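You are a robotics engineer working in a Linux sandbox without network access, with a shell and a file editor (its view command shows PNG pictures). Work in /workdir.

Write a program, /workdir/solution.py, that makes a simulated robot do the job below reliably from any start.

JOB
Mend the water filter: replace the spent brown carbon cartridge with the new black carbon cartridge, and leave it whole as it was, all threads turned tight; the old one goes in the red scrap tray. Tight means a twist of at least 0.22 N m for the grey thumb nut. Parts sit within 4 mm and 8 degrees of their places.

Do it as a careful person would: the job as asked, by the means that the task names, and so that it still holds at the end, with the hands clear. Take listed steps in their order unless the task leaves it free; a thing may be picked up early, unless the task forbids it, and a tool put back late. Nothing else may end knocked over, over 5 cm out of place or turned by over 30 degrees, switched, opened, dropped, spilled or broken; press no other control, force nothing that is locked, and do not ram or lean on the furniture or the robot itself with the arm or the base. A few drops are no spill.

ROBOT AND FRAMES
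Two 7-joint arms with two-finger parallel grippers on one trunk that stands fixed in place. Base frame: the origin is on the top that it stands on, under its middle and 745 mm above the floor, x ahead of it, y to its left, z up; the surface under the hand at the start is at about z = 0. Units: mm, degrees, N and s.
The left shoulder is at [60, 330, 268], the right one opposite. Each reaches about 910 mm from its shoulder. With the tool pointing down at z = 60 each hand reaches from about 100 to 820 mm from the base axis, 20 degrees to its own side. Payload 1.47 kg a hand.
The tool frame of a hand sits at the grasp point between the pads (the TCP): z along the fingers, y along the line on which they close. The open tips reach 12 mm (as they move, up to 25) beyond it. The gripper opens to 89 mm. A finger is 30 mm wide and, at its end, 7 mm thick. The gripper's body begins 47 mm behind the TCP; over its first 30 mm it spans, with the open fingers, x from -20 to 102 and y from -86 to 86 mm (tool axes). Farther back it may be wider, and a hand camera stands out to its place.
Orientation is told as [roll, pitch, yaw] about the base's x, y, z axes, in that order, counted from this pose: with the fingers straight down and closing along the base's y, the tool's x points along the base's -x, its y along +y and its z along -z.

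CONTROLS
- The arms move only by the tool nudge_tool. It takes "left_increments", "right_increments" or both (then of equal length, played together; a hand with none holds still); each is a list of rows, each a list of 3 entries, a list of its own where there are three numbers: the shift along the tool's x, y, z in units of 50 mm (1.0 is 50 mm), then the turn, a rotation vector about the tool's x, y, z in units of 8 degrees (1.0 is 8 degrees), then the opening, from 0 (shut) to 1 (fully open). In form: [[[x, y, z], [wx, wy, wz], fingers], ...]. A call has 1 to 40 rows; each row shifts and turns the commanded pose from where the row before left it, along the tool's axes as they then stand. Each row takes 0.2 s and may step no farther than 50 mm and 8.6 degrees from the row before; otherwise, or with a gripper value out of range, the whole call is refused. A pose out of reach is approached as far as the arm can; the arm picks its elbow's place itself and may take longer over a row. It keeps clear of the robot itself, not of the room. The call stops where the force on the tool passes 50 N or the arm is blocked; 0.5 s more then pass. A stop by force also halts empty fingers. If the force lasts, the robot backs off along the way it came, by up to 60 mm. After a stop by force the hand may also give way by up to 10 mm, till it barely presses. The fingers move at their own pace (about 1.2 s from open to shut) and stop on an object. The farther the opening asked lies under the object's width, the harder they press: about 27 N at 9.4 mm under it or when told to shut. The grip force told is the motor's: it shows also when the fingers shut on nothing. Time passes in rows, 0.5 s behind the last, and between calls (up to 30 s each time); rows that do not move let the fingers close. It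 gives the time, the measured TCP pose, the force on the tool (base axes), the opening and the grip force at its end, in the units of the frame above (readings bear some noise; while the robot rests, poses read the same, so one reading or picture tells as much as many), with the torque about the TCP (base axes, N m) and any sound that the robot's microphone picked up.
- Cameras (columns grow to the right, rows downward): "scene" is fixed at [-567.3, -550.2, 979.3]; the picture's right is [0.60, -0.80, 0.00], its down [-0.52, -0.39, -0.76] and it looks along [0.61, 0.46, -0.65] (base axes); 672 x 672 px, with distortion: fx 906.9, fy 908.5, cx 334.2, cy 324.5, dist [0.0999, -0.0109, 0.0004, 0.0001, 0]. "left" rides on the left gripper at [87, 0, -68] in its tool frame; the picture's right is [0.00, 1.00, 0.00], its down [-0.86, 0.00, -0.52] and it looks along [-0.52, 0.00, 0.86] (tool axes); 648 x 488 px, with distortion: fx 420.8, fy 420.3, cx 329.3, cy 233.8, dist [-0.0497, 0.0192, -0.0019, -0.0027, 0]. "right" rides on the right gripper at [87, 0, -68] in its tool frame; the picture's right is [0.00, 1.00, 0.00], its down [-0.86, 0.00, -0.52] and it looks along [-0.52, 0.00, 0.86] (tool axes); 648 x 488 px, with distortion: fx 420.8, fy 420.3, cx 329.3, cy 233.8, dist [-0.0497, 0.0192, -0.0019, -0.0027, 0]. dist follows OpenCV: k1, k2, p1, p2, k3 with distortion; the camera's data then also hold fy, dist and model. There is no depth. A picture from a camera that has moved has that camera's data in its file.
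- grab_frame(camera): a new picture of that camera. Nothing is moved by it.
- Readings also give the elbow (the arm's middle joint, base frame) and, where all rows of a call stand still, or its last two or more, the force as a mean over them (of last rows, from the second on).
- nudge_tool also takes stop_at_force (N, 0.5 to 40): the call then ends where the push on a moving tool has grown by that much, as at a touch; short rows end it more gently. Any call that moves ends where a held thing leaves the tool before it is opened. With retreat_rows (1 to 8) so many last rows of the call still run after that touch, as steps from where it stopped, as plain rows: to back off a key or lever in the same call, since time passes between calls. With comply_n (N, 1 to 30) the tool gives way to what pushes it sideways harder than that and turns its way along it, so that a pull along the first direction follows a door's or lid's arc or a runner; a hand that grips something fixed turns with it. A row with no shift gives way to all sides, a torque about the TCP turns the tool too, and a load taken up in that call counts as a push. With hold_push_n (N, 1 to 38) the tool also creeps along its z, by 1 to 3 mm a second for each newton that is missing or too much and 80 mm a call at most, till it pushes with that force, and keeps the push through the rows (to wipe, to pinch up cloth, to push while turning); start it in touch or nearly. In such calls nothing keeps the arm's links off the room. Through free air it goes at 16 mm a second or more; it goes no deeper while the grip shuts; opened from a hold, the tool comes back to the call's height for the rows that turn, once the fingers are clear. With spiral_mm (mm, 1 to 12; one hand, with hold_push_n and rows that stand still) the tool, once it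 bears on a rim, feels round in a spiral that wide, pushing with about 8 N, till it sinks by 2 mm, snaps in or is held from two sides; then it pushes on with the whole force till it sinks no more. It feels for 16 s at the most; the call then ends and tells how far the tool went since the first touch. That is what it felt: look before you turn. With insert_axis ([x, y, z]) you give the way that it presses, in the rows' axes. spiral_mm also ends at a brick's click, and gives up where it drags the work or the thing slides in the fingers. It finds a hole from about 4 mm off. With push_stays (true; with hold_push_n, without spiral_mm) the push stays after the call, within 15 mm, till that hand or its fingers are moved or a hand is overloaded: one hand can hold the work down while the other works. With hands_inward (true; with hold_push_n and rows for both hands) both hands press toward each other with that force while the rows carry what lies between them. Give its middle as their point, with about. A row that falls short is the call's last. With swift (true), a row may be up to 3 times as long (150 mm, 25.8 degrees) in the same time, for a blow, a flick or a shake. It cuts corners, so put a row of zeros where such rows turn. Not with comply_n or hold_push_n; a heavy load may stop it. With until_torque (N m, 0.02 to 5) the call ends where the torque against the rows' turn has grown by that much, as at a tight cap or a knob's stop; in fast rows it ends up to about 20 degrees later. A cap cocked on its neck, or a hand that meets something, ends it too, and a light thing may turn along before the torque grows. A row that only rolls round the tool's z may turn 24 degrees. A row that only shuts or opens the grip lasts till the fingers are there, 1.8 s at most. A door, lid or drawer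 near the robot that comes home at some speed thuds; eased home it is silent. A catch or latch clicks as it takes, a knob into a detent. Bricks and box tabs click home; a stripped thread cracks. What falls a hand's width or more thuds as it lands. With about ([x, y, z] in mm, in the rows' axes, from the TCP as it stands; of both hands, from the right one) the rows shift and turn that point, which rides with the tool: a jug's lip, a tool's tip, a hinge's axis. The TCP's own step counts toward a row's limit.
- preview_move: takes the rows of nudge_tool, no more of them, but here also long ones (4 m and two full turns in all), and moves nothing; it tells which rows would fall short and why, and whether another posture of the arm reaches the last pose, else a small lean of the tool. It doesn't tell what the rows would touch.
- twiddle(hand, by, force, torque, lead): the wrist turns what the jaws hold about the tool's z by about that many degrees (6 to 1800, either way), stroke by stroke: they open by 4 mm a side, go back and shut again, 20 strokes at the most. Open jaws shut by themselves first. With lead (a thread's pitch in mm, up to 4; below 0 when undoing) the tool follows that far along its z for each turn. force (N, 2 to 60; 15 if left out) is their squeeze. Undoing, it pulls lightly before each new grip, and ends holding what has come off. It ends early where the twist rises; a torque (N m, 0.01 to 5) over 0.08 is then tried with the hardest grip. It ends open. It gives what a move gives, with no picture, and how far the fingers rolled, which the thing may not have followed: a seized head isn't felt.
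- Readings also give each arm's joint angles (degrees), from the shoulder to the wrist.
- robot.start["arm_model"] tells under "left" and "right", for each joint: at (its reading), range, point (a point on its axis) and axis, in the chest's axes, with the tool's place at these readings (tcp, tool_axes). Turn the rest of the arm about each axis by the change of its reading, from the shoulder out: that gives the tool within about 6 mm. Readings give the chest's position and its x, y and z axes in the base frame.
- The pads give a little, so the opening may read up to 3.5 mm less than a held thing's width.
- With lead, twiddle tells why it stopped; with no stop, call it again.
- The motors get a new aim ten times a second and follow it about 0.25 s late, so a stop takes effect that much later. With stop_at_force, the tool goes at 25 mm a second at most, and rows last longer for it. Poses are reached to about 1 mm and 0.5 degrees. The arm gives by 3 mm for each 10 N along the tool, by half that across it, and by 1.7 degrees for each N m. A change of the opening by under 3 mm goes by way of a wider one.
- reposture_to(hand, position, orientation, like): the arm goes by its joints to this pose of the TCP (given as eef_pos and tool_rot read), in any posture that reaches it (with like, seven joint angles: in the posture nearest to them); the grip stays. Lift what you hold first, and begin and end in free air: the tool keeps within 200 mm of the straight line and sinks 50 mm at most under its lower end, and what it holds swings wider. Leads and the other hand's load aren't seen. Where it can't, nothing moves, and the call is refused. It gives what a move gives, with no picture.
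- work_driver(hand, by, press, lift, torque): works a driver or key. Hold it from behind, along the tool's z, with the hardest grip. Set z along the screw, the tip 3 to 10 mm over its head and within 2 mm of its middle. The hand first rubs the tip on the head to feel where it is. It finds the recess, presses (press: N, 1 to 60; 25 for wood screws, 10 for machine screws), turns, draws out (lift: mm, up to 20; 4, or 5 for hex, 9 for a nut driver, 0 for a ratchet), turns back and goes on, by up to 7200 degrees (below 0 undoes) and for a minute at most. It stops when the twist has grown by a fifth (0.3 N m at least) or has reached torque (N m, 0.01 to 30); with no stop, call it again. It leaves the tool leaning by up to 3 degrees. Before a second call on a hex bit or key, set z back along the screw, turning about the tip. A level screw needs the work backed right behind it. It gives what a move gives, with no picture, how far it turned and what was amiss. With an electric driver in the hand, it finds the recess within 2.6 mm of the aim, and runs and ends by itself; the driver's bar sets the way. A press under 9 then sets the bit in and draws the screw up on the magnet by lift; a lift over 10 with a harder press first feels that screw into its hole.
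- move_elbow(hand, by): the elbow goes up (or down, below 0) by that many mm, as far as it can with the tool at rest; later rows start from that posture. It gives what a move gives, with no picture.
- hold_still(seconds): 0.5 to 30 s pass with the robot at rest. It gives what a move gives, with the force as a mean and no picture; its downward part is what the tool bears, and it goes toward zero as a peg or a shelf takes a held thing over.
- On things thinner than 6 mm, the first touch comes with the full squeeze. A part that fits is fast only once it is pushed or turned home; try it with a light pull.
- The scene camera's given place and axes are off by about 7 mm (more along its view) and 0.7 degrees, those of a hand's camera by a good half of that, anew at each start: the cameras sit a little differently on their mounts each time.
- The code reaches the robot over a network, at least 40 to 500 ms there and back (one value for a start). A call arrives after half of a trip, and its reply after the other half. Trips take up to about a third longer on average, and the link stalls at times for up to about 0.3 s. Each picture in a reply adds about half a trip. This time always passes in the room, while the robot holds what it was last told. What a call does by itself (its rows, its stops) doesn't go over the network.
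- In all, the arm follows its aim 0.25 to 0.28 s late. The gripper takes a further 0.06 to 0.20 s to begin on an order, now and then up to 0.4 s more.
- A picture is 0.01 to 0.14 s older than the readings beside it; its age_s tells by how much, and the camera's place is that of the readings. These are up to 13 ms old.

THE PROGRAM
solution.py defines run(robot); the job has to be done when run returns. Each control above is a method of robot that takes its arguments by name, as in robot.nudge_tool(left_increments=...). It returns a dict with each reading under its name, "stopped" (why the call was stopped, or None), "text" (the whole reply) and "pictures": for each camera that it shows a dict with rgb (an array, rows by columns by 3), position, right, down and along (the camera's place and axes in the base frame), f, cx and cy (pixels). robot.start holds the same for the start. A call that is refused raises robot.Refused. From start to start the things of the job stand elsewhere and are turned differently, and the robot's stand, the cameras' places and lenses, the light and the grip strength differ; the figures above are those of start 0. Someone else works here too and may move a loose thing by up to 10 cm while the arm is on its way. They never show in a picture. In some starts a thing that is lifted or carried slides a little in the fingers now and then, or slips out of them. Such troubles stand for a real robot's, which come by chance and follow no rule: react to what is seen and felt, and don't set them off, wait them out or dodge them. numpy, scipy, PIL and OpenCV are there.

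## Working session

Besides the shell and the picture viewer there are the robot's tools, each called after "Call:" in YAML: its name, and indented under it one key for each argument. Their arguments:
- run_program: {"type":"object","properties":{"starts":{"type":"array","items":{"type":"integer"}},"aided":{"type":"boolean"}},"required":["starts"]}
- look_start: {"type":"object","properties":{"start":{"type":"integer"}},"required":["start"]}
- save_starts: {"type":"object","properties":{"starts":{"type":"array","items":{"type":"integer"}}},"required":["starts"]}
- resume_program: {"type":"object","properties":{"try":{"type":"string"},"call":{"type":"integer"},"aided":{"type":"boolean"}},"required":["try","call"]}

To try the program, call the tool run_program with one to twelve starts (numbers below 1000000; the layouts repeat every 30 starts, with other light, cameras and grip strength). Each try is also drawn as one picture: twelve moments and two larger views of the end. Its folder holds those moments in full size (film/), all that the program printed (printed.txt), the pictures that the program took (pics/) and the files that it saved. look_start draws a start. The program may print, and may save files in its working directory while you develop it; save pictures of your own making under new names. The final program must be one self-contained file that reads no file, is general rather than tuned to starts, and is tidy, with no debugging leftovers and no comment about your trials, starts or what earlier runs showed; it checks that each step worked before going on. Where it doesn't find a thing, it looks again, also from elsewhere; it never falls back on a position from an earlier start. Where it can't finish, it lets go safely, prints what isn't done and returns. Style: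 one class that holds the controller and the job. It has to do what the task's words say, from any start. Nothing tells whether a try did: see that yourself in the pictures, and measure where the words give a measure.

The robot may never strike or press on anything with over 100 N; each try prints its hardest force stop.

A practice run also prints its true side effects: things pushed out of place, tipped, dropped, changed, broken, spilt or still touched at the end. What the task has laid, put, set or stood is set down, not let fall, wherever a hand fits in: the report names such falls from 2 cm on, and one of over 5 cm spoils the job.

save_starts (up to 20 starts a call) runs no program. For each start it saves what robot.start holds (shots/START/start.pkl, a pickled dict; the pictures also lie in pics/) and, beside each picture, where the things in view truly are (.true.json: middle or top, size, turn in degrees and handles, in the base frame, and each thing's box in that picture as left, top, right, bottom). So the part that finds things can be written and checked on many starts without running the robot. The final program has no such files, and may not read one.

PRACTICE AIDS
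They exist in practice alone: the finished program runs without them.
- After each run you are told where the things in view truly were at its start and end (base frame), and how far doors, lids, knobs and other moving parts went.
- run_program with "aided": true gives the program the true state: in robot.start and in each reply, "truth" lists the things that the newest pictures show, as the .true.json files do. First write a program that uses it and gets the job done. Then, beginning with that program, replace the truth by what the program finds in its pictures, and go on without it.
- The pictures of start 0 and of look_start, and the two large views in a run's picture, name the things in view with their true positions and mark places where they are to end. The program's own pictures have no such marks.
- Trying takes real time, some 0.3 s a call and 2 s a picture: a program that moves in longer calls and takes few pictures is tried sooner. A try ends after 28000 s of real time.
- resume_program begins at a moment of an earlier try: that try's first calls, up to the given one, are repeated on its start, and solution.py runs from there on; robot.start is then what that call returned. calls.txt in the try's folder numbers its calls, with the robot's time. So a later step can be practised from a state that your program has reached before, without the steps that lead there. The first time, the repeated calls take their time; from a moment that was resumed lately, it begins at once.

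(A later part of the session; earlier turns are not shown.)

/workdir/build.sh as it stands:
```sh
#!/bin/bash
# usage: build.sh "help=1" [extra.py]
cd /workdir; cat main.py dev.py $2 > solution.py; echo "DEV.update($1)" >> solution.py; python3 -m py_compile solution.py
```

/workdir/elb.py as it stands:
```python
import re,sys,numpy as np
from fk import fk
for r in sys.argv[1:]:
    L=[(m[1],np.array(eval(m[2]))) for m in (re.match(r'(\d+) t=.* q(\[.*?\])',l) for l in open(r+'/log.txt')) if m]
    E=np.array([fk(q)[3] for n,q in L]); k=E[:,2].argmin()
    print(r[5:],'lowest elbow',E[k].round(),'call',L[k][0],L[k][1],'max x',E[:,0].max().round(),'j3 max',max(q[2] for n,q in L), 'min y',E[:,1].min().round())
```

```bash
cd /workdir && sed -n 1080,1660p main.py
```

```text
            self.rise(45.0)
        else:
            return False
        if name == "nut" and on_filter:
            place = self.unscrew()
        self.take_hold(name, place, turned([0, 0, self.pose[3]]), spec.width)
        if on_filter:
            self.move(self.pose + (ROD_TOP + 14 - place[2]) * RISE, pace=10.0)
        else:
            self.rise(36.0)
        if self.reading["stopped"] or self.foot()[2] < (ROD_TOP if on_filter else TRAY_RIM):
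            raise RuntimeError(f"the {spec.label} does not come free")
        return True

    def let_go(self):
        self.held = None
        self.fingers(self.width() + 18)
        self.rise(30.0)

    def set_down(self, place, colour):
        """Stand the held part on a place that has to show a colour; tells whether that was done."""
        name = self.held.name
        if self.hover(self.grasps(name, place, self.carrying_lean(), self.charts()), 40.0) is None:
            return False
        view = self.photo()
        self.measure_hold(view)
        if self.around(view, colour, name, place) < 0.7:
            return False
        self.move(self.carrying_pose(place + 15 * UP), pace=12.0)
        if self.feel_down(25.0) and abs(self.foot()[2] - place[2]) < 6:
            self.lying[name] = np.r_[self.foot()[:2], place[2]]
            self.let_go()
            return True
        self.rise(40.0)
        return False

    def park(self):
        label = PARTS[self.held.name].label
        if not any(self.set_down(place, "wood") for place in self.parking_places(self.held.name)):
            raise RuntimeError(f"there is no free place for the {label}")
        return True

    def scrap(self):
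        """Stand the held cartridge in the red tray and see that it is there."""
        spots = [self.tray] + [self.tray + 20 * toward(angle) for angle in np.arange(0.0, 360.0, 60.0)]
        charts = self.charts()
        merits = [top_merit(self.grasps("old", spot, self.carrying_lean(), charts)) for spot in spots]
        merits[0] += 12
        placed = any(self.set_down(spots[k], "red") for k in np.argsort(merits)[:-3:-1])
        if not placed:
            self.park()
        self.tray = self.search(self.find_tray, self.tray, 210.0, "red tray")
        if placed:
            self.sight_part("old")
        return self.lying["old"][2] > 0 and np.linalg.norm(self.lying["old"] - self.tray) < 45

    def aim_at_rod(self):
        """Bring the held part just over the rod's tip, in line with it; tells whether that was done."""
        name = self.held.name
        for _ in range(3):
            seat = self.axis + PARTS[name].seat * UP
            ways = self.grasps(name, seat, self.carrying_lean(), self.charts("blue"))
            if self.hover(ways, ROD_TOP + 20 - seat[2]) is None:
                return False
            view = self.photo()
            self.measure_hold(view)
            if self.filter_in_place(view):
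                self.move(self.carrying_pose(self.axis + (ROD_TOP + 6) * UP), pace=10.0)
                self.trim()
                return True
            self.sight_filter()
        return False

    def filter_in_place(self, view):
        sections = [self.bare_rod()] if PARTS[self.held.name].lean else [BASE]
        x, support = self.fit([(view, sections)], lambda x: (self.axis + np.r_[x, 0], LEVEL, self.mount),
                              np.array([1.0, 1.0]), (2.0, 1.2, 0.8))
        return support.mean() > 0.25 and np.linalg.norm(x) < 2.5

    def slide_down(self, goal):
        """Lower the held part, which is in line with the rod, until it rests at a height; tells whether it does."""
        entry = ROD_TOP - PARTS[self.held.name].mouth
        if entry < ROD_TOP and not self.feel_down(self.foot()[2] - entry - 6):
            self.trim()
        for force in (3.5, 4.5, 4.5, 5.0, 6.0, 8.0):
            touched = self.feel_down(self.foot()[2] - goal + 6, force)
            height = self.foot()[2]
            if height < goal + 4:
                return touched
            if abs(height - entry) < 5 and force > 4:
                self.feel_for_bore(6.0, 5.0)
                if self.foot()[2] > entry - 2:
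                    break
            else:
                self.move(self.pose + np.r_[self.force()[:2] / 7.0, 1.0, 0, 0])
        return False

    def press_on_cap(self):
        seat = PARTS["cap"].seat
        self.feel_down(self.foot()[2] - seat + 4, 3.0)
        self.feel_for_bore(14.0, 4.0)
        return "snap" in self.reading["text"] or abs(self.foot()[2] - seat) < 2.5

    def install(self):
        """Put the held part in its place on the filter; failing that, set it down to be taken anew."""
        name = self.held.name
        for _ in range(2):
            if not self.aim_at_rod():
                break
            if self.press_on_cap() if name == "cap" else self.slide_down(LOOSE_ON_ROD.get(name, PARTS[name].seat)):
                self.stack.append(name)
                if name == "nut":
                    self.screw_tight()
                self.let_go()
                return True
            self.move(self.pose + (ROD_TOP + 20 - self.foot()[2]) * RISE, pace=10.0)
        self.park()
        return False

    # ---------------------------------------------------------------- the thumb nut

    def stroke(self, heading, turn=24.0, **options):
        """Turn the gripped nut to a heading, following its thread; returns how far it went."""
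        start = self.pose.copy()
        goal = start + (heading - start[3]) * np.array([0, 0, PITCH / 360, 1, 0])
        self.move(goal, turn=turn, **options)
        angle = self.pose[3] - start[3]
        self.seats["nut"] = np.clip(self.seats["nut"] + angle * PITCH / 360, PARTS["nut"].seat, LOOSE_ON_ROD["nut"])
        return abs(angle)

    def regrip_nut(self, heading, lift=0.0):
        self.fingers(PARTS["nut"].width + 11)
        self.move(np.r_[self.pose[:3] + lift * UP, heading, 0.0], turn=24.0)
        if not self.squeeze(PARTS["nut"].width):
            raise RuntimeError("the fingers have lost the thumb nut")

    def nut_holds(self):
        """Whether the thread resists a light pull."""
        self.play(self.still(3))
        before = self.force()[2]
        self.move(self.pose + 2.5 * RISE, self.pose + 2.5 * RISE, self.pose + 2.5 * RISE)
        pull = before - self.force()[2]
        self.move(self.pose - 2.5 * RISE)
        return pull > 1.8

    def stroke_range(self):
        low, high = self.sweep(self.pose[2])
        ends = []
        for end in (low, high):
            for heading in np.linspace(end, self.pose[3], 12):
                if self.preview([np.r_[self.pose[:3], heading, 0.0]])[0]:
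                    break
            ends.append(heading)
        if ends[1] - ends[0] < 30:
            raise RuntimeError("the wrist cannot turn the thumb nut")
        return ends

    def unscrew(self):
        """Undo the gripped nut until it is free of the thread; returns the place of its underside."""
        low, high = self.stroke_range()
        drop, total = self.pose[2] - self.seats["nut"], 0.0
        while self.seats["nut"] < LOOSE_ON_ROD["nut"] or self.nut_holds():
            if total > 2 * THREAD_TURN:
                raise RuntimeError("the thumb nut does not come off")
            if total:
                self.regrip_nut(low)
            care = {} if self.seats["nut"] < LOOSE_ON_ROD["nut"] else {"until_torque": 0.15}
            total += max(self.stroke(high, **care), 20.0)
        return self.pose[:3] - drop * UP

    def screw_tight(self):
        """Run the held nut down its thread until it is snug, then give it the twist that makes it tight."""
        lift = self.grasp_pose("nut", self.foot(), 0.0, 0.0)[2] - self.measured()[0][2]
        self.held, self.seats["nut"] = None, LOOSE_ON_ROD["nut"]
        low, high = self.stroke_range()
        total, snug = 0.0, 0
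        while total < 1.5 * THREAD_TURN and snug < 3:
            brisk = THREAD_TURN - 150 - total
            if brisk > 20:
                total += max(self.stroke(max(low, self.pose[3] - brisk), until_torque=0.15), 5.0)
            else:
                total += max(self.stroke(low, turn=6.0, until_torque=0.1), 5.0)
            if self.reading["stopped"] and total > THREAD_TURN - 400:
                snug += 1
                if self.last_twist(low, high):
                    self.seats["nut"] = PARTS["nut"].seat
                    return
                self.regrip_nut(high)
            elif self.pose[3] < low + 5:
                self.regrip_nut(high, lift)
                lift = 0.0
        raise RuntimeError("the thumb nut does not draw tight")

    def last_twist(self, low, high):
        """Tighten the snug nut; tells whether the twist rose to what is asked."""
        if not low + 45 < self.pose[3] < high - 45:
            self.regrip_nut((low + high) / 2)
        self.reading = self.robot.twiddle(hand="right", by=32.0, torque=TIGHT, lead=PITCH)
        self.pose = self.measured_pose() * (1, 1, 1, 1, 0)
        self.opening = self.width()
        return "rose to the torque" in self.reading["text"]

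    # ---------------------------------------------------------------- fallen parts

    @staticmethod
    def shown(view, name, origin, axes):
        """The outlines of a part in any attitude: its coloured body, and the circles on the face that it shows."""
        spec = PARTS[name]
        sections = [(spec.colour, rings) for rings in (spec.rings, spec.neck) if rings]
        facing = axes[:, 2] @ (view.place - origin)
        for height, distance in ((spec.height, facing - spec.height), (spec.mouth, spec.mouth - facing)):
            if distance > 25:
                sections += [("any", [(radius, height)]) for radius, _ in spec.marks]
        return sections

    def likeness(self, view, name, origin, axes, gap=1.5, shifts=np.zeros((1, 2))):
        """How sharp and how well coloured a part's outlines are, from 0 to 2, for each shift in the picture."""
        sharp, inside, outside = [], [], []
        for colour, rings in self.shown(view, name, origin, axes):
            points, normals = self.outline(view, rings, origin, axes, self.mount, 40)
            pixels = self.project(view, origin + points @ axes.T) + shifts[:, None]
            inner, outer = pixels - gap * normals, pixels + gap * normals
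            seen = self.in_sight(view, pixels)
            step = np.linalg.norm(sample(view.soft, inner) - sample(view.soft, outer), axis=-1)
            sharp.append((np.tanh(step / 0.08) * seen).mean(axis=1))
            if colour != "any":
                inside.append((sample(self.colour(view, colour), inner) * seen).mean(axis=1))
                outside.append((sample(self.colour(view, colour), outer) * seen).mean(axis=1))
        return np.mean(sharp, axis=0) + np.mean(inside, axis=0) - np.min(outside, axis=0)

    def unhidden(self, view, points):
        """Which points the camera sees past the fingers and past the things that stand on the table."""
        relief = self.relief()
        chart = cv2.dilate(relief * (relief > self.ground), disc(4))
        rays = (view.place - points) / (view.place - points)[..., 2:]
        passed = (points + climb * rays for climb in np.arange(0.0, ROD_TOP, 8.0))
        clear = np.all([lookup(chart, point) < point[..., 2] for point in passed], axis=0)
        return clear & self.in_sight(view, self.project(view, points))

    def glimpses(self, view, name, area, floor, count):
        """For each of the strongest patches of a part's colour in an area, the likeliest poses (middle, axes)
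        in which it would rest there on a floor."""
        spec = PARTS[name]
        level = np.dstack([GRID, np.full(GRID.shape[:2], floor + (spec.middle + spec.radius) / 2)])
        cover = self.cover(view, spec.colour, level) * self.unhidden(view, level)
        patches = area * np.subtract(*(cv2.GaussianBlur(cover, (0, 0), k * spec.radius / CELL) for k in (0.45, 1.2)))
        attitudes = [tipped(tilt, direction) for tilt in range(0, 91 if spec.reversible else 181, 15)
                     for direction in np.linspace(0, 360, 1 + int(24 * np.sin(np.radians(tilt))), endpoint=False)]
        shifts = square(0.4 * spec.radius, 0.08 * spec.radius)[:, :2]
        for _ in range(count):
            if patches.max() < 0.08:
                return
            spot = level[np.unravel_index(np.argmax(patches), patches.shape)]
            patches[within(spot, 1.3 * spec.radius)] = 0
            ray, trials = (spot - view.place) / (spot - view.place)[2], []
            for axes in attitudes:
                middle = view.place + ray * (floor + resting(spec, axes) + 1 - view.place[2])
                pixel = (middle - view.place) @ view.axes[:, 2] / view.focal[0]
                merits = self.likeness(view, name, middle - spec.middle * axes[:, 2], axes,
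                                       max(0.07 * spec.radius / pixel, 1.5), shifts / pixel)
                shift = view.axes[:, :2] @ shifts[np.argmax(merits)]
                trials.append((merits.max() - 0.12 * unsteadiness(axes), (middle + shift - ray * shift[2], axes)))
            yield [pose for _, pose in best_first(trials)[:5]]

    def best_fit(self, views, name, floor, poses):
        """(likeness, origin, axes) of a part that rests on a floor, fitted to views from rough poses.
        Only the table's height is known well."""
        def model(x):
            frame = axes @ turned(np.r_[x[3:], 0])
            height = floor + resting(spec, frame) + 1 + play * np.tanh(x[2] / play)
            return np.r_[middle[:2] + x[:2], height] - spec.middle * frame[:, 2], frame, self.mount

        spec, play, fits = PARTS[name], 24.0 if floor else 4.0, [(-np.inf, np.zeros(3), LEVEL)]
        for middle, axes in poses:
            sights = [(view, self.shown(view, name, *model(np.zeros(5))[:2])) for view in views]
            x, _ = self.fit(sights, model, np.array([4, 4, 0.75 * play, 10, 10]), (6.0, 4.0, 2.0, 1.2, 0.8))
            fits.append((np.mean([self.likeness(view, name, *model(x)[:2]) for view in views]), *model(x)[:2]))
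        return max(fits, key=lambda fit: fit[0] - 0.12 * unsteadiness(fit[2]))

    def hole_radius(self, views, centre, axes):
        """How wide the hole in the middle of a face looks."""
        radii = np.arange(0.125, 7.0, 0.25)
        points = centre + radii[:, None, None] * toward(np.arange(0.0, 360.0, 15.0)) @ axes.T
        view = max(views, key=lambda view: abs(axes[:, 2] @ (view.place - centre)))
        shades = sample(view.soft, self.project(view, points))
        unlike = np.linalg.norm(shades - shades[-2], axis=-1).mean(axis=1) / np.linalg.norm(shades[-2], axis=-1).mean()
        return 0.25 * ramp(unlike, 0.0, 0.3).sum()

    def inspect(self, name, place, top):
        """The pose (origin, axes) of a part that rests near a place, from two close views; None if they don't
        show it. top: where its top is thought to point, if it lies on its side."""
        spec, floor, area = PARTS[name], place[2], within(place, 60)
< truncated lines 293-319 >
...= 0, 0.0, 8)] + [(within(self.axis, 66), floor, 2) for floor in perches]:
            for poses in self.glimpses(view, name, area, floor, count):
                likeness, origin, axes = self.best_fit([view], name, floor, poses)
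                place = np.r_[(origin + spec.middle * axes[:, 2])[:2], floor]
                yield likeness - 0.0006 * np.linalg.norm(place - guess), place

    def sight_fallen(self, name, guess, top=None):
        """Find a part that may lie anywhere in any attitude; returns its pose (origin, axes)."""
        def finder(view):
            finds = [(merit - 0.3 * sum(np.linalg.norm(place - other) < 25 for other in inspected), place)
                     for merit, place in self.hunt(view, name, guess)]
            for merit, place in best_first(finds)[:3]:
                found = self.inspect(name, place, top) if merit > 0.9 else None
                if found:
                    return found
                inspected.append(place)
            return None

        spec, guess, inspected = PARTS[name], guess * (1, 1, 0), []
        self.lying.pop(name, None)
        self.fallen.pop(name, None)
        origin, axes = self.search(finder, guess, max(250.0, ROD_TOP + spec.height), spec.label)
        points = origin + surface(spec) @ axes.T
        self.lying[name] = np.r_[points.mean(axis=0)[:2], points[:, 2].max() - spec.height]
        if axes[2, 2] < 1:
            self.fallen[name] = origin, axes
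        return origin, axes

    def tight_charts(self, without):
        """The relief with the trays' rims and floors, widened by small margins."""
        relief = self.relief(without)
        relief[cv2.erode(np.uint8(relief == TRAY_RIM), disc(8)) > 0] = 0
        return {margin: cv2.dilate(relief, disc(margin)) for margin in TIGHT_MARGINS}

    def releases(self, held, shape):
        """(cost, lean) of the ways to let a held part go on the table, by how upright it ends; best first."""
        spec = PARTS[held.name]
        ups = -np.c_[np.sin(np.radians(LEANS)), 0 * LEANS, np.cos(np.radians(LEANS))]
        clear = (shape @ ups.T).min(axis=0) > (self.load_shape(held) @ ups.T).min(axis=0) + 1.5
        upward = np.clip(ups @ held.axes[:, 2], -1, 1)
        tilts = np.degrees(np.arccos(np.abs(upward) if spec.reversible else upward))
        tipping = np.degrees(np.arctan2(2 * spec.radius, spec.height))
        costs = np.select([tilts < tipping / 2, np.abs(tilts - 90) < min((90 - tipping) / 2 + 1, 16), tilts > 172],
                          [0.3 * tilts, ON_ITS_SIDE + 0.5 * np.abs(tilts - 90), UPSIDE_DOWN], np.inf)
        costs += 0.1 * np.abs(LEANS)
        return sorted((cost, lean) for cost, lean in zip(costs[clear], LEANS[clear]) if cost < np.inf)

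    @staticmethod
    def strikes(spec, points):
        """Whether any of some points, given in a part's frame, comes too near it."""
        radius, height = np.hypot(points[:, 0], points[:, 1]), points[:, 2]
        inside = radius < np.interp(height - 2, spec.hull[:, 1], spec.hull[:, 0]) + 3
        return np.any(inside & (height > -2) & (height < spec.height + 2))

    def odd_grasps(self, name, origin, frame, grip):
        """(merit, pose) of the ways to take a part in any attitude by one of its grips; best first."""
        spec, axis, charts, (width, low, high) = PARTS[name], frame[:, 2], self.tight_charts(name), grip
        shape, shut, tip = self.hand_shape(width + 12), self.hand_shape(width), np.interp(width, *FINGERTIPS)
        floor = (origin + surface(spec) @ frame.T)[:, 2].min().clip(0, None)
        waist = origin + np.arange(low, high + 0.5)[:, None] * axis
        outward, ways = bearing(origin[:2] - SHOULDER), []
        headings = outward + wrapped(bearing(axis) + np.arange(0.0, 360.0, 15.0) - outward)
        for heading, lean in product(headings, LEANS[1::2]):
            axes = hand_axes([0, 0, 0, heading, lean])
            askew = np.linalg.norm(np.cross(axis, axes[:, 1])) if width == spec.height else abs(axis @ axes[:, 1])
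            for side, depth in product(range(-15, 16, 5), (2, 4, 6, 9, 13, 18)) if askew < 0.14 else ():
                pose = np.r_[waist.mean(axis=0) - axes @ (side, 0, tip - depth), heading, lean]
                on_pad = (waist - pose[:3]) @ axes
                touch = min(np.sum((np.abs(on_pad[:, 0]) < 13) & (on_pad[:, 2] < tip - 3)), 14)
                if touch < 5 or pose[2] + (shut @ axes[2]).min() < floor + 1.5:
                    continue
                ease = self.ease(pose, shape, charts)
                if ease is not None and not self.strikes(spec, (pose[:3] + shape @ axes.T - origin) @ frame):
                    merit = ease + touch + min(depth, 9) / 2 - abs(side) / 5 - abs(lean) / 10 - 40 * askew
                    held = self.holding(name, origin, frame, width, pose[:3], axes)
                    ways += [(merit - cost, pose) for cost, _ in self.releases(held, shut)[:1]]
        return best_first(ways)

    def reach_for_fallen(self, name, origin, frame):
        """Bring the hand over the best grasp of a part in any attitude; returns it with its width, or None."""
        options = [(self.odd_grasps(name, origin, frame, grip), grip[0]) for grip in PARTS[name].grips]
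        for ways, width in sorted(options, key=lambda option: -top_merit(option[0])):
            self.fingers(width + 12)
            grasp = self.hover(ways)
            if grasp is not None:
                return grasp, width
        return None

    def lift_fallen(self, name, origin, frame, grasp, width):
        """Grip a part in any attitude and lift it, from under what may overhang it; tells whether that was done."""
        if not self.settle(grasp):
            return False
        if self.squeeze(width):
            self.take_hold(name, origin, frame, width)
            self.move(self.pose + 14 * RISE, stop_at_force=8.0)
            shape, chart = self.hand_shape(width), cv2.dilate(self.relief(), disc(4))
            exits = (self.pose + np.r_[shift, 0, 0] for shift in sorted(square(64, 8), key=np.linalg.norm))
            if np.linalg.norm((origin - self.axis)[:2]) > 50:
                self.move(next((pose for pose in exits if self.headroom(pose, shape, chart) < 12), self.pose),
                          stop_at_force=5.0)
            if self.rise(30.0, stop_at_force=8.0):
                return True
            self.feel_down(45.0)
        self.let_go()
        return False

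    def outlook(self, pose):
        """The merit of the best way to take the held part up again, once it is let go at a pose."""
        name, axes = self.held.name, hand_axes(pose)
        origin, frame = pose[:3] + axes @ self.held.foot, axes @ self.held.axes
        return top_merit(self.odd_grasps(name, origin, frame, PARTS[name].grips[0]))

    def lay_down(self):
        """Set the held part on a free place, as upright as the hold allows; returns that place and its top's way."""
        held, charts, places = self.held, self.tight_charts(None), self.parking_places(self.held.name)
        load = self.load_shape(held)
        shape = np.vstack([self.hand_shape(held.width + 18), load])
        for cost, lean in self.releases(held, self.hand_shape(held.width)) + [(0, self.pose[4])]:
            poses = []
            for place in places:
                for heading in headings_at(place)[::2]:
                    points = load @ hand_axes([0, 0, 0, heading, lean]).T
                    poses.append(np.r_[place[:2] - points.mean(axis=0)[:2], -points[:, 2].min(), heading, lean])
            ways = self.ranked(poses, shape, charts)
            if ON_ITS_SIDE <= cost < UPSIDE_DOWN:
                ways = best_first((merit + self.outlook(pose), pose) for merit, pose in ways[:40])
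            pose = self.hover(ways, 40.0)
            if pose is not None:
                self.feel_down(55.0)
                place, top = self.foot(), hand_axes(pose) @ held.axes[:, 2]
                self.let_go()
                return place, top
        raise RuntimeError(f"there is no free place for the {PARTS[held.name].label}")

    def pulls(self, name, origin, frame):
        """The free straight ways along which a part can be drawn, by how well it can then be gripped; best first."""
        spec, blocked = PARTS[name], self.tight_charts(name)[TIGHT_MARGINS[0]] > 0
        space = cv2.distanceTransform(np.uint8(~blocked), cv2.DIST_L2, 5) * CELL
        centre, ways = origin + spec.height / 2 * frame[:, 2], []
        for length, direction in product((40.0, 75.0, 120.0), np.arange(0.0, 360.0, 20.0)):
            pull = length * toward(direction)
            room = lookup(space, np.linspace(centre, centre + pull, 20))
            if room.min() > min(room[0], spec.radius) - 3:
                hold = max(top_merit(self.odd_grasps(name, origin + pull, frame, grip)) for grip in spec.grips[:2])
                reach = min(np.linalg.norm((centre + pull)[:2] - SHOULDER), 260)
                ways.append((0.5 * hold + min(room[-1], spec.radius + 60) + 0.3 * reach - 0.1 * length, pull))
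        return [np.r_[pull, 0, 0] for _, pull in best_first(ways)]

    def drag_out(self, name, origin, frame):
        """Press the shut fingertips on a part that cannot be gripped, and draw it to a roomier place, returned."""
        spec, charts, shape = PARTS[name], self.tight_charts(name), self.hand_shape(0.0)
        points = origin + surface(spec) @ frame.T
        top = points[points[:, 2] > points[:, 2].max() - 1].mean(axis=0)
        flat = (min(spec.hull[-1, 0], spec.radius) - 2) * (abs(frame[2, 2]) == 1)
        poses = [np.r_[top + shift - hand_axes([0, 0, 0, heading, lean]) @ (15 * np.sign(lean), 0, 25), heading, lean]
                 for shift in square(24, 8) if np.linalg.norm(shift) <= flat
                 for heading in headings_at(top)[::2] for lean in (-40, -20, 0, 20, 35)]
        ways = best_first((ease - abs(pose[4]) / 5 - 0.2 * np.linalg.norm(pose[:2] - top[:2]), pose)
                          for ease, pose in self.ranked(poses, shape, charts))[:60]
        self.fingers(0.0)
        for pull in self.pulls(name, origin, frame)[:16]:
            pose = self.hover([way for way in ways if all(self.ease(way[1] + share * pull, shape, charts) is not None
                                                          for share in np.linspace(1, 0, 8, endpoint=False))])
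            if pose is not None:
                if self.feel_down(self.pose[2] - pose[2] + 6) and self.pose[2] < pose[2] + 6:
                    self.move(self.pose + pull, pace=5.0, hold_push_n=5.0, insert_axis=self.downward())
                    self.pose = self.measured_pose()
                self.rise(40.0)
                return top + pull[:3]
        raise RuntimeError(f"the hand cannot get at the {spec.label}")

    def rescue(self, name):
        """Take one step toward having a part stand upright where the hand can get at it."""
        origin, frame = self.fallen.get(name) or self.sight_fallen(name, self.lying[name])
        grasp = self.reach_for_fallen(name, origin, frame) if self.misses < 2 else None
        missed = grasp is not None and not self.lift_fallen(name, origin, frame, *grasp)
        self.misses = self.misses + 1 if missed else 0
        if self.held:
            self.sight_fallen(name, *self.lay_down())
        else:
            self.sight_fallen(name, origin if missed else self.drag_out(name, origin, frame), frame[:, 2])

    def recover(self, name):
        """Find a part that has left the fingers: it may have slid back onto the filter."""
        spec, fell = PARTS[name], self.lying.pop(name, self.pose[:3]) * (1, 1, 0)
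        self.fingers(spec.width + 18)
        if np.linalg.norm(fell - self.axis) < 50 and self.look_over(self.axis, max(250.0, ROD_TOP + spec.height)):
            view, heights = self.photo(), {spec.seat, LOOSE_ON_ROD.get(name, spec.seat)}
            sightings = (self.locate(view, self.sections(name), self.axis + height * UP, 6) for height in heights)
            places = [place for place in sightings if place is not None]
            if places:
                self.stack.append(name)
                self.seats[name] = min(places, key=lambda place: np.linalg.norm((place - self.axis)[:2]))[2]
                return
        self.sight_fallen(name, fell)

    # ---------------------------------------------------------------- the job

    def transfer(self, name, deliver):
        """Take a part and deliver it, as often as it takes."""
        spec = PARTS[name]
        for _ in range(14):
            try:
                self.untangle()
                if deliver == self.install and name not in self.fallen:
                    self.sight_filter()
                if self.pick(name, spec.lean if name in self.stack or deliver == self.install else 0.0):
                    if deliver():
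                        return
                elif name in self.stack:
                    raise RuntimeError(f"the {spec.label} cannot be taken off the filter")
                else:
                    self.rescue(name)
            except InterruptedError as slip:
                print(slip)
                self.recover(name)
        raise RuntimeError(f"the {spec.label} does not get to its place")

    def perform(self, name, deliver):
        """Do a step; where it fails, let go, find the part anew and give it one more try."""
        try:
            self.transfer(name, deliver)
        except (RuntimeError, self.robot.Refused) as trouble:
            print(f"Trying again: {trouble}.")
            self.give_up()
            if name not in self.stack:
                self.recover(name)
            self.transfer(name, deliver)

    def steps(self):
        steps = [(f"take off the {PARTS[name].label}", name, self.park) for name in COVERS]
        steps.append(("put the brown cartridge in the red tray", "old", self.scrap))
        return steps + [(f"fit the {PARTS[name].label}", name, self.install) for name in ["new"] + COVERS[::-1]]

    def give_up(self):
        """Set down whatever is held and take the hand away."""
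        for measure in (lambda: self.held and self.foot()[2] > ROD_TOP and self.park(),
                        lambda: self.held and self.feel_down(self.foot()[2] + 10), self.let_go):
            try:
                measure()
            except (RuntimeError, InterruptedError, self.robot.Refused) as trouble:
                print(f"While letting go: {trouble}.")

    def work(self):
        steps = self.steps()
        try:
            self.make_room()
            self.survey()
            while steps:
                self.perform(*steps[0][1:])
                steps.pop(0)
            self.sight_filter()
            print("The filter is mended.")
        except (RuntimeError, self.robot.Refused) as trouble:
            print(f"Stopped: {trouble}. Not done: {'; '.join(step[0] for step in steps) or 'the last look'}.")
            self.give_up()


def run(robot):
    FilterRepair(robot).work()
```

```bash
cd /workdir && cat dev.py | head -200; cat shove.py; cat chk.sh lg.sh; ./build.sh "state='/workdir/runs/040_start22/state7.pkl',call=273,until=8"; sed -n 262,280p runs/042_start22/calls.txt | cut -c1-200
```

```text
# ================= development wrapper =================
import pickle, time, os, traceback
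DEV = {}
class Proxy:
    def __init__(s, robot, log):
        s.r = robot; s.log = log; s.start = robot.start; s.Refused = robot.Refused; s.n = DEV.get('call', 0); s.truth = {}; s.seen = {}; s.t0 = time.time(); s.pic = None
    def __getattr__(s, name):
        f = getattr(s.r, name)
        def call(**kw):
            s.n += 1
            short = {k: (len(v) if k.endswith('increments') else v) for k, v in kw.items() if k not in ('camera', 'like', 'orientation', 'insert_axis')}
            try: l = f(**kw)
            except s.Refused as e:
                s.log('%d %s %s REFUSED %s' % (s.n, name, short, e)); raise
            if name == 'grab_frame':
                s.pic = s.n; s.truth = {t['name']: t for t in l.get('truth') or []}
                s.log('%d photo' % s.n)
                for k, t in [i for i in s.truth.items() if 'centre' in i[1]]:
                    if k in s.seen and k.endswith(('tray', 'base', 'leaflet')) and np.linalg.norm(np.subtract(t['centre'], s.seen[k])) > 4: s.log('  MOVED', k, s.seen[k], t['centre'])
                    s.seen[k] = t['centre']
                return l
            if name == 'preview_move':
                if 'every row' not in l['text']: s.log('%d preview %s' % (s.n, l['text'][:260].replace('\n', ' ')))
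                return l
            skip = ('left_', 'right_', 'chest', 'clock', 'right joints', 'left joints', 'head', 'stops so far')
            ex = ' | '.join(t[:220] for t in l['text'].split('\n') if t and not t.startswith(skip))
            s.log('%d t=%.0f/%.0f %s %s p%s r%s F%s T%s w%s q%s e%.0f %s' % (s.n, l['clock'], time.time() - s.t0, name[:5], ' '.join('%s=%s' % (k[:7], v) for k, v in short.items()), l['right_eef_pos'], [round(v) for v in l['right_tool_rot']], l['right_ft_force'], l['right_ft_torque'][2], l['right_gripper_width'], [round(v) for v in l['right_joint angles']], l['right_elbow'][2], ex))
            return l
        return call
TRUE = dict(blue='blue mineral cartridge', old='spent brown carbon cartridge', new='new black carbon cartridge', spacer='orange spacer disc', pleated='white pleated cartridge', housing='clear filter housing', nut='grey thumb nut', cap='yellow end cap')
STATE = ('seats', 'pose', 'opening', 'mount', 'ground', 'axis', 'spout', 'tray', 'stack', 'lying', 'held', 'fallen')
class Dev(FilterRepair):
    def __init__(s, robot):
        s.file = open('log.txt', 'w'); s.events = []; s.done = 0
        super().__init__(Proxy(robot, s.log))
    def log(s, *a):
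        print(*a, file=s.file); s.file.flush()
    def true(s, name):
        t = s.robot.truth.get(TRUE[name])
        return None if t is None else np.array(t['centre']) - PARTS[name].height / 2 * UP
    def true_axis(s):
        t = s.robot.truth.get('water filter base')
        return None if t is None else np.r_[(np.array(t['centre']) - 11.5 * toward(t['yaw'] + 90))[:2], 0]
    def record(s, kind, **kw):
        s.events.append(dict(kind=kind, pic=s.robot.pic, truth=s.robot.truth, reading={k: v for k, v in s.reading.items() if k.startswith('right')}, state=pickle.loads(pickle.dumps({k: getattr(s, k) for k in STATE if k != 'ground'})), **kw))
        pickle.dump(s.events, open('events.pkl', 'wb'))
    def find_part(s, view, name, guess, radius):
        s.record('part', name=name, guess=guess, radius=radius)
        p = super().find_part(view, name, guess, radius); t = s.true(name)
        at = p if p is not None else t
        q = None if at is None else (round(float(s.sharpness(view, s.sections(name), [(at, LEVEL)])[0]), 2), round(float(s.contrast(view, s.sections(name)[:1], at[None])[0]), 2))
        s.log('  PART', name, None if p is None else p.round(1), 'true', t, 'guess', guess.round(1), 'tilt', (s.robot.truth.get(TRUE[name]) or {}).get('tilt'), 'q', q)
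        if DEV.get('help') and t is not None and radius < 100 and np.linalg.norm(t - guess) < radius and (p is None or np.linalg.norm(p - t) > 2.5):
            s.log('  HELPED'); p = t
        return p
    def find_filter(s, view, radius=130):
        s.record('filter')
        p = super().find_filter(view, radius); t = s.true('blue')
        s.log('  FILTER', s.stack[-1], None if p is None else p.round(1), 'blue', t, 'base', (s.robot.truth.get('water filter base') or {}).get('centre'), (s.robot.truth.get('water filter base') or {}).get('yaw'))
        if DEV.get('help') and t is not None and (p is None or np.linalg.norm((p - t)[:2]) > 4):
            s.log('  HELPED'); p = t * (1, 1, 0)
        return p
    def measure_hold(s, view):
        s.record('hold'); n = s.held.name; a = s.foot()
        super().measure_hold(view); t = s.true(n)
        s.log('  HOLD', n, 'prior', a.round(1), 'fit', s.foot().round(1), 'true', t, 'tilt', (s.robot.truth.get(TRUE[n]) or {}).get('tilt'), 'lean', s.carrying_lean().round(1))
    def recover(s, name):
        s.log('  SLIP', name, s.pose.round())
        pickle.dump(dict({k: getattr(s, k) for k in STATE}, done=s.done, call=s.robot.n, slipped=name), open('slip%d.pkl' % s.robot.n, 'wb'))
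        super().recover(name)
    def best_fit(s, views, name, floor, poses):
        r = super().best_fit(views, name, floor, poses)
        if r[0] > 0.95 or len(views) > 1: s.log('   best', len(views), '%.2f' % r[0], 'fl%d' % floor if floor else '', None if r[1] is None else ((r[1] + r[2][:, 2] * PARTS[name].height / 2).round(), r[2][:, 2].round(2)))
        return r
    def glimpses(s, view, name, area, floor, count):
        if count > 2: s.record('glimpse', name=name)
        return super().glimpses(view, name, area, floor, count)
    def photo(s):
        v = super().photo()
        if getattr(s, 'inspecting', None): s.record('close', name=s.inspecting)
        return v
    def hole_radius(s, *a):
        r = super().hole_radius(*a); s.log('   hole %.2f' % r); return r
    def inspect(s, name, place, top):
        s.inspecting = name
        try: r = super().inspect(name, place, top)
        finally: s.inspecting = None
        t = s.robot.truth.get(TRUE[name]) or {}
        s.log('  INSPECT', name, place.round(), r and ((r[0] + r[1][:, 2] * PARTS[name].height / 2).round(1), round(float(np.degrees(np.arccos(np.clip(r[1][2, 2], -1, 1))))), round(float(bearing(r[1][:, 2])))), 'true', t.get('centre'), t.get('tilt'), t.get('yaw'))
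        return r
    def rescue(s, name):
        s.log('  RESCUE', name, 'call', s.robot.n)
        pickle.dump(dict({k: getattr(s, k) for k in STATE}, done=s.done, call=s.robot.n), open('rescue%d.pkl' % s.robot.n, 'wb'))
        super().rescue(name)
    def hover(s, ways, height=None):
        p = super().hover(ways, height)
        if height is None or p is None or abs(p[4]) > 41: s.log('  HOVER', len(ways), p if p is None else p.round(), [round(w[0]) for w in ways if w[1] is p], [round(w[0]) for w in ways[:1]])
        return p
    def lift_fallen(s, *a):
        r = super().lift_fallen(*a); s.log('  LIFT', r, s.held and (s.held.width, [(round(c), l) for c, l in s.releases(s.held, s.hand_shape(s.held.width))[:3]])); return r
    def drag_out(s, *a):
        s.log('  DRAG'); return super().drag_out(*a)
    def find_tray(s, view):
        s.record('tray'); p = super().find_tray(view); s.log('  TRAY', None if p is None else p.round(1), (s.robot.truth.get('red scrap tray') or {}).get('centre')); return p
    def set_down(s, place, colour):
        ok = super().set_down(place, colour)
        if not ok: s.log('  NOSET', place.round(), colour)
        return ok
    def preview(s, poses):
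        ok = super().preview(poses)
        if not ok[0]: s.log('     to', poses[-1].round())
        return ok
    def filter_in_place(s, view):
        s.record('inplace'); ok = super().filter_in_place(view); s.log('  INPLACE', ok)
        return ok or bool(DEV.get('help'))
    def fit(s, sights, model, spread, *a):
        x, sup = super().fit(sights, model, spread, *a)
        if len(x) > 5 or spread[0] == 1: s.log('   fit', x.round(2), sup.round(2).tolist())
        return x, sup
    def survey(s):
        if 'state' in DEV:
            if 'slipped' in s.__dict__: s.recover(s.slipped)
            return
        super().survey(); s.log('  SURVEY axis', s.axis.round(1), 'spout', s.spout, 'tray', s.tray.round(), 'new', s.lying['new'].round(1))
    def make_room(s):
        if 'state' in DEV:
            st = pickle.load(open(DEV['state'], 'rb')); s.done = st.pop('done'); st.pop('call'); s.__dict__.update(st)
            if DEV.get('oldground'): g = s.ground; m = (g > 40) & (g < 270); g[m] = 20 + 2.4 * (g[m] - 40) / 3
            return
        super().make_room()
    def steps(s):
        st = super().steps()
        return st[pickle.load(open(DEV['state'], 'rb'))['done']:] if 'state' in DEV else st
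    def perform(s, name, deliver):
        s.log('=== STEP', s.done, name, deliver.__name__, 'call', s.robot.n)
        pickle.dump(dict({k: getattr(s, k) for k in STATE}, done=s.done, call=s.robot.n), open('state%d.pkl' % s.done, 'wb'))
        super().perform(name, deliver); s.done += 1
        if s.done == DEV.get('until'): raise RuntimeError('dev stop')
def run(robot):
    d = Dev(robot)
    try: d.work()
    except Exception:
        d.log(traceback.format_exc()); print(traceback.format_exc()[-600:])


# ---- practice only: push a parked part to an awkward place
class Shove(Dev):
    def survey(s):
        name = DEV['name']; old = s.lying[name].copy(); pull = np.r_[np.array(DEV['to']) - old[:2], 0, 0, 0]
        s.pulls = lambda *a: [pull]
        s.drag_out(name, old, LEVEL); del s.pulls
        s.travel(HUB); s.log('  SHOVED')
def run(robot):
    d = Shove(robot)
    try: d.work()
    except Exception:
        d.log(traceback.format_exc()); print(traceback.format_exc()[-600:])
#!/bin/bash
for r in "$@"; do echo "#### $r  previews failed: $(grep -c ' preview ' $r/log.txt) elbows: $(grep -c ' move_ ' $r/log.txt)"; grep -nE 'leant on|SLIP|MOVED|NOSET|INPLACE False|(PART [a-z]+|FILTER [a-z]+) None|Traceback|REFUSED|repos.*right' $r/log.txt | tail -n +2 | sed -E 's/ F\[.*q\[/ q[/; s/, /,/g' | tr -s ' ' | cut -c1-150 | head -14; grep -v " move_ " $r/log.txt | grep -o "out of reach.*" | cut -c48-150 | head -4; grep -o 'fingers rolled.*' $r/log.txt | cut -c1-120; done; python3 elb.py "$@"
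#!/bin/bash
# lg.sh run from to [width]
awk -v a=$2 -v b=$3 '{ if ($1 ~ /^[0-9]+$/) n=$1; if (n>=a && n<=b) print }' $1/log.txt | grep -v ' photo$' | sed -E 's/nudge right_i=//; s/stopped in row ([0-9]+) \(right hand\): the force on the tool changed.*/TOUCH/; s/right hand would fall short: //; s/, /,/g' | tr -s ' ' | cut -c1-${4:-170}
262 365.0 s nudge_tool
263 366.2 s nudge_tool
264 367.4 s nudge_tool
265 368.0 s preview_move
266 376.6 s nudge_tool
267 378.0 s move_elbow
268 380.4 s nudge_tool
269 384.4 s nudge_tool
270 386.0 s nudge_tool
271 387.2 s move_elbow
272 387.3 s preview_move
273 392.9 s nudge_tool
274 393.2 s preview_move
275 395.4 s nudge_tool
276 396.6 s move_elbow
277 399.1 s nudge_tool
278 399.9 s nudge_tool
279 400.0 s grab_frame
280 400.5 s preview_move
```

Call:
resume_program:
  try: "042_start22"
  call: 273
  aided: true

```text
start 22: the program ran to its end; ended at 536 s after 85 calls; force stops 0; side effects: none; picture: runs/044_start22/film.png
truly, at the start (base frame, mm): water filter base middle [193.0, -45.0, 91.0], turned -52.0 degrees; blue mineral cartridge middle [184.0, -52.0, 47.0], turned -52.0 degrees; new black carbon cartridge middle [121.0, -240.0, 15.0], turned 5.0 degrees; orange spacer disc middle [184.0, -52.0, 98.0], turned -52.0 degrees; clear filter housing middle [184.0, -52.0, 94.0], turned -52.0 degrees; grey thumb nut middle [184.0, -52.0, 163.0], turned -52.0 degrees; yellow end cap middle [184.0, -52.0, 180.0], turned -52.0 degrees; spent brown carbon cartridge middle [184.0, -52.0, 77.0], turned -52.0 degrees; purifier scrap top [266.0, 243.0, 4.0], turned -93.0 degrees; water filter leaflet middle [463.0, -29.0, 133.0], turned -94.0 degrees; red scrap tray middle [266.0, 243.0, 6.0], turned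 -93.0 degrees; green tray middle [263.0, -245.0, 6.0], turned -86.0 degrees
truly, at the end (base frame, mm): water filter base middle [193.0, -45.0, 91.0], turned -52.0 degrees; blue mineral cartridge middle [184.0, -52.0, 47.0], turned -52.0 degrees; new black carbon cartridge middle [185.0, -52.0, 77.0], turned 174.0 degrees; orange spacer disc middle [183.0, -52.0, 98.0], turned 94.0 degrees; white pleated cartridge middle [375.0, -344.0, 15.0], turned -70.0 degrees; clear filter housing middle [73.0, 104.0, 62.0], turned -29.0 degrees; grey thumb nut middle [167.0, 74.0, 7.0], turned -39.0 degrees; yellow end cap middle [264.0, 40.0, 8.0], turned -56.0 degrees; spent brown carbon cartridge middle [267.0, 239.0, 19.0], turned 35.0 degrees; purifier scrap top [266.0, 243.0, 4.0], turned -93.0 degrees; green tray middle [263.0, -245.0, 6.0], turned -86.0 degrees; water filter leaflet middle [464.0, -29.0, 133.0], turned -94.0 degrees; red scrap tray middle [266.0, 243.0, 6.0], turned -93.0 degrees; rice cooker lid middle [-300.0, 1013.0, 250.0], turned 0.0 degrees; lid middle [-240.0, 795.0, 94.0], turned 0.0 degrees
Stopped: dev stop. Not done: fit the orange spacer; fit the white cartridge; fit the housing; fit the thumb nut; fit the end cap.
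```

```bash
cd /workdir && ./lg.sh runs/044_start22 273 400 150 | grep -v ' best ' | head -120
```

```text
275 t=397/2 15 p[249.7,-150.5,475.1] r[-28,22,170] F[-0.4,-1.3,-0.2] T0.02 w0.1 q[6,-66,10,132,28,83,21] e431 
277 t=402/5 21 p[193.2,38.2,313.7] r[17,20,-52] F[0.2,0.6,0.5] T-0.03 w0.1 q[45,-38,17,143,27,52,-77] e527 
279 t=404/6 7 p[201.9,-42.9,236.5] r[15,8,-83] F[-0.7,0.0,-0.3] T0.01 w0.1 q[34,-49,31,155,20,55,-46] e492 
280 t=405/7 move_ hand=right by=300.0 p[201.9,-42.7,236.4] r[15,8,-83] F[0.4,0.4,0.3] T-0.02 w0.1 q[58,-43,10,156,-3,53,-28] e519 right hand out of re
282 t=410/9 17 p[158.5,-54.6,332.8] r[0,15,-174] F[0.3,0.4,0.0] T-0.02 w0.1 q[36,-50,29,137,11,80,50] e493 
284 t=412/10 7 p[185.2,-51.5,339.0] r[0,0,156] F[-0.3,0.2,0.2] T-0.01 w0.1 q[24,-40,28,128,18,88,70] e522 
285 t=414/11 1 p[185.1,-51.5,338.8] r[0,0,156] F[0.5,0.1,0.3] T0.0 w88.8 q[24,-40,28,128,18,88,70] e523 
286 t=415/11 1 p[185.1,-51.5,338.8] r[0,0,156] F[-1.0,-0.2,-0.3] T-0.03 w88.8 q[24,-40,28,128,18,88,70] e523 
 FILTER new [184. -52.6 0. ] blue [184. -52. 32.] base [193.0,-45.0,91.0] -52.0
289 t=420/15 20 p[216.6,-373.1,74.2] r[0,-35,-137] F[0.2,0.3,-0.2] T0.02 w74.2 q[29,-21,-21,166,-27,68,-14] e557 
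290 t=421/15 1 p[216.4,-373.1,74.2] r[0,-35,-137] F[0.2,-0.1,-0.1] T0.03 w74.2 q[29,-21,-21,166,-27,68,-14] e559 
 PART spacer None true [ 148. -418. 0.] guess [ 216. -376.6 0. ] tilt 0 q (0.96,0.53)
293 t=425/18 14 p[216.9,-375.7,158.5] r[0,0,-107] F[-0.2,-1.3,-0.4] T0.0 w74.2 q[19,-82,-32,173,-32,88,-58] e354 
294 t=426/18 move_ hand=right by=300.0 p[216.4,-375.5,158.8] r[0,0,-107] F[-0.3,0.5,-0.3] T-0.03 w74.2 q[-2,-74,-14,175,-14,79,-76] e396 right hand ou
295 t=428/19 1 p[217.0,-375.2,159.2] r[0,0,-107] F[-0.7,0.4,0.7] T0.0 w88.6 q[-2,-74,-14,175,-14,79,-76] e396 
296 t=428/19 1 p[217.0,-375.2,159.2] r[0,0,-107] F[-0.1,0.4,-0.5] T-0.01 w88.6 q[-2,-74,-14,175,-14,79,-76] e396 
 PART spacer [ 148.2 -417.9 0. ] true [ 148. -418. 0.] guess [ 216. -376.6 0. ] tilt 0 q (0.98,0.77)
 HOVER 0 None [] []
 RESCUE spacer call 297
299 t=433/22 15 p[191.6,-405.5,292.8] r[0,0,-165] F[-0.2,0.8,-0.1] T-0.02 w88.6 q[-22,-69,-4,152,-3,97,-39] e422 
300 t=434/23 1 p[191.7,-405.3,293.2] r[0,0,-165] F[-0.3,-0.2,0.5] T0.0 w88.6 q[-22,-69,-4,152,-3,97,-39] e418 
303 t=439/28 11 p[211.7,-354.7,186.6] r[0,0,-135] F[0.0,0.0,-1.2] T-0.02 w88.6 q[-8,-75,-1,171,-1,84,-53] e395 
304 t=440/29 1 p[211.6,-354.7,186.8] r[0,0,-135] F[-0.2,-0.1,-1.0] T0.0 w88.6 q[-8,-75,-1,171,-1,84,-53] e394 
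307 t=444/31 16 p[190.9,-430.3,292.1] r[0,0,164] F[-0.3,-0.1,0.0] T-0.02 w88.6 q[-34,-66,-2,152,-2,95,-19] e436 
308 t=445/32 1 p[191.0,-430.4,292.1] r[0,0,164] F[0.0,0.3,-0.2] T0.04 w88.6 q[-34,-66,-2,152,-2,95,-19] e439 
 INSPECT spacer [ 148. -419. 0.] (array([ 148. ,-418.5, 6. ]),0,0) true [148.0,-418.0,6.0] 0 -54.0
310 t=449/37 1 p[190.9,-430.0,292.1] r[0,0,164] F[-1.1,-0.6,-0.8] T-0.01 w68.1 q[-34,-66,-2,152,-2,95,-19] e436 
 HOVER 0 None [] []
311 t=451/38 1 p[190.9,-430.0,292.1] r[0,0,164] F[0.5,-0.1,-0.8] T0.02 w23.6 q[-34,-66,-2,152,-2,95,-19] e436 
 HOVER 0 None [] []
 DRAG
312 t=452/39 1 p[190.8,-430.0,292.0] r[0,0,164] F[-0.3,1.1,0.3] T-0.01 w0.0 q[-34,-66,-2,152,-2,95,-19] e436 
314 t=464/52 21 p[147.5,-415.9,70.0] r[0,-35,-155] F[0.8,-0.6,-0.1] T0.03 w0.0 q[-19,-32,12,176,-14,66,-26] e543 
 HOVER 47 [ 150. -418. 41. 25. 35.] [3] [3]
315 t=466/53 8 stop_at=4.0 p[148.7,-416.5,40.3] r[0,-35,-155] F[-0.1,0.2,-0.2] T0.03 w0.0 q[-22,-22,13,177,-18,56,-22] e560 TOUCH
316 t=470/57 16 hold_pu=5.0 p[218.7,-391.1,39.6] r[0,-35,-155] F[-0.4,-0.2,4.1] T0.0 w0.0 q[-19,-7,17,163,-16,57,-15] e566 
317 t=472/58 4 p[218.7,-391.2,78.6] r[0,-35,-155] F[0.0,0.6,0.0] T0.0 w0.0 q[-18,-17,16,162,-12,66,-20] e563 
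319 t=476/60 15 p[219.9,-391.8,253.4] r[0,0,-142] F[0.2,0.3,0.8] T-0.02 w0.0 q[-12,-67,-6,158,-5,89,-53] e428 
320 t=478/61 1 p[220.0,-391.9,253.3] r[0,0,-142] F[0.3,-0.3,0.0] T-0.01 w89.0 q[-12,-67,-6,158,-5,89,-53] e430 
321 t=478/61 1 p[220.0,-391.9,253.3] r[0,0,-142] F[1.0,0.3,-0.6] T0.01 w89.0 q[-12,-67,-6,158,-5,89,-53] e430 
324 t=483/67 9 p[216.5,-393.3,142.6] r[0,0,-112] F[-0.6,-0.5,0.0] T0.01 w89.0 q[-7,-72,-17,177,-17,75,-76] e409 
325 t=484/67 1 p[216.5,-393.3,142.7] r[0,0,-112] F[-0.2,-0.2,-0.2] T0.03 w89.0 q[-7,-72,-17,177,-17,75,-76] e406 
328 t=490/71 27 p[217.2,-393.0,222.0] r[0,0,98] F[0.4,0.4,0.3] T0.0 w89.0 q[-52,-74,20,163,20,90,35] e397 
329 t=491/72 1 p[217.2,-392.9,222.0] r[0,0,98] F[1.3,0.8,0.0] T-0.04 w89.0 q[-52,-74,20,163,20,90,35] e397 
 INSPECT spacer [ 216. -392. 0.] (array([ 215.7,-392.7, 6. ]),0,0) true [216.0,-392.0,6.0] 0 -54.0
332 t=498/79 18 p[185.6,-52.6,250.0] r[0,0,156] F[-0.7,0.4,0.2] T-0.01 w89.0 q[-17,-74,51,138,50,102,38] e378 
333 t=500/80 move_ hand=right by=300.0 p[186.4,-53.2,249.7] r[0,0,156] F[0.1,0.6,0.9] T0.0 w89.0 q[44,-36,17,144,11,71,79] e531 right hand out of reac
334 t=501/81 1 p[185.9,-53.3,250.4] r[0,0,156] F[1.0,0.3,-0.8] T0.01 w89.0 q[44,-36,18,144,11,71,79] e533 
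 FILTER new [184.1 -52.2 0. ] blue [184. -52. 32.] base [193.0,-45.0,91.0] -52.0
337 t=506/85 21 p[217.2,-389.1,73.9] r[0,-35,-122] F[-1.0,-0.7,0.0] T0.0 w74.0 q[52,-33,-46,169,-46,76,-12] e532 
338 t=508/85 move_ hand=right by=300.0 p[217.3,-389.3,74.0] r[0,-35,-122] F[-0.3,-0.5,1.4] T0.0 w74.0 q[37,-28,-29,170,-40,70,-18] e547 right hand out
339 t=508/85 1 p[217.4,-389.2,74.1] r[0,-35,-122] F[0.3,0.8,-0.8] T0.02 w74.0 q[37,-29,-29,170,-40,70,-18] e547 
 PART spacer [ 215.8 -392.4 0. ] true [ 216. -392. 0.] guess [ 215.7 -392.7 0. ] tilt 0 q (0.91,0.51)
341 t=510/87 2 p[217.9,-389.2,46.9] r[0,-35,-122] F[0.5,-0.1,-0.2] T0.0 w74.0 q[38,-20,-31,171,-41,61,-16] e558 
342 t=511/88 1 p[218.2,-390.0,48.2] r[0,-35,-122] F[-0.1,0.0,-0.5] T-0.01 w74.0 q[37,-21,-31,171,-42,61,-16] e559 
343 t=511/88 1 p[218.2,-390.0,48.1] r[0,-35,-122] F[0.2,0.2,-0.2] T-0.01 w74.0 q[37,-21,-31,171,-42,61,-16] e559 
344 t=513/89 4 stop_at=4.0 p[217.4,-390.0,28.4] r[0,-35,-122] F[0.0,0.3,-0.1] T0.02 w74.0 q[38,-14,-32,171,-42,55,-15] e562 
345 t=514/90 1 p[217.4,-389.9,28.6] r[0,-35,-122] F[0.3,0.1,0.6] T-0.04 w55.4 q[38,-14,-32,171,-42,55,-15] e562 
346 t=516/91 4 p[216.8,-391.0,65.8] r[0,-35,-122] F[1.0,0.2,-0.5] T0.03 w55.4 q[36,-26,-29,171,-40,67,-18] e552 
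348 t=521/95 24 p[182.1,-54.9,229.7] r[0,-35,26] F[0.3,-0.5,-0.2] T0.02 w55.4 q[97,-54,-11,165,-47,60,-95] e484 
349 t=522/96 1 p[182.2,-55.0,229.7] r[0,-35,26] F[-0.3,0.7,0.1] T0.01 w55.4 q[97,-54,-11,165,-47,60,-95] e484 
 HOLD spacer prior [185. -53.6 201.1] fit [185. -53.6 201.1] true [185. -54. 201.] tilt 0 lean 34.9
 fit [0.47 0.37] [0.92]
 INPLACE True
351 t=524/98 2 p[182.3,-54.6,215.7] r[0,-35,26] F[-0.9,-0.7,-1.5] T0.0 w55.4 q[96,-53,-11,167,-49,57,-93] e487 
352 t=524/99 1 p[182.2,-53.4,215.3] r[0,-35,26] F[0.3,-0.3,0.4] T-0.01 w55.4 q[96,-52,-11,167,-49,57,-93] e488 
353 t=525/99 1 p[180.6,-52.7,215.8] r[0,-35,26] F[-0.4,-0.5,-0.9] T0.01 w55.4 q[96,-52,-11,167,-49,57,-93] e487 
354 t=530/104 21 stop_at=3.5 p[181.1,-53.9,120.5] r[0,-35,26] F[-0.3,-0.9,0.2] T-0.02 w55.4 q[89,-36,-13,174,-67,38,-75] e536 TOUCH
355 t=532/105 1 p[180.8,-53.0,120.4] r[0,-35,26] F[0.7,-0.1,-0.4] T-0.01 w73.4 q[89,-36,-12,173,-67,38,-75] e536 
356 t=533/106 4 p[180.4,-53.5,152.0] r[0,-35,26] F[0.4,-0.6,0.4] T0.02 w73.4 q[92,-44,-12,172,-58,44,-83] e515 
357 t=534/106 1 p[180.2,-53.5,151.6] r[0,-35,26] F[-0.1,0.6,-0.7] T0.02 w88.8 q[92,-44,-12,172,-58,44,-83] e515 
358 t=536/107 4 p[180.6,-53.7,180.9] r[0,-35,26] F[0.8,0.3,-0.3] T-0.01 w88.8 q[94,-49,-11,170,-53,50,-89] e497 
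```

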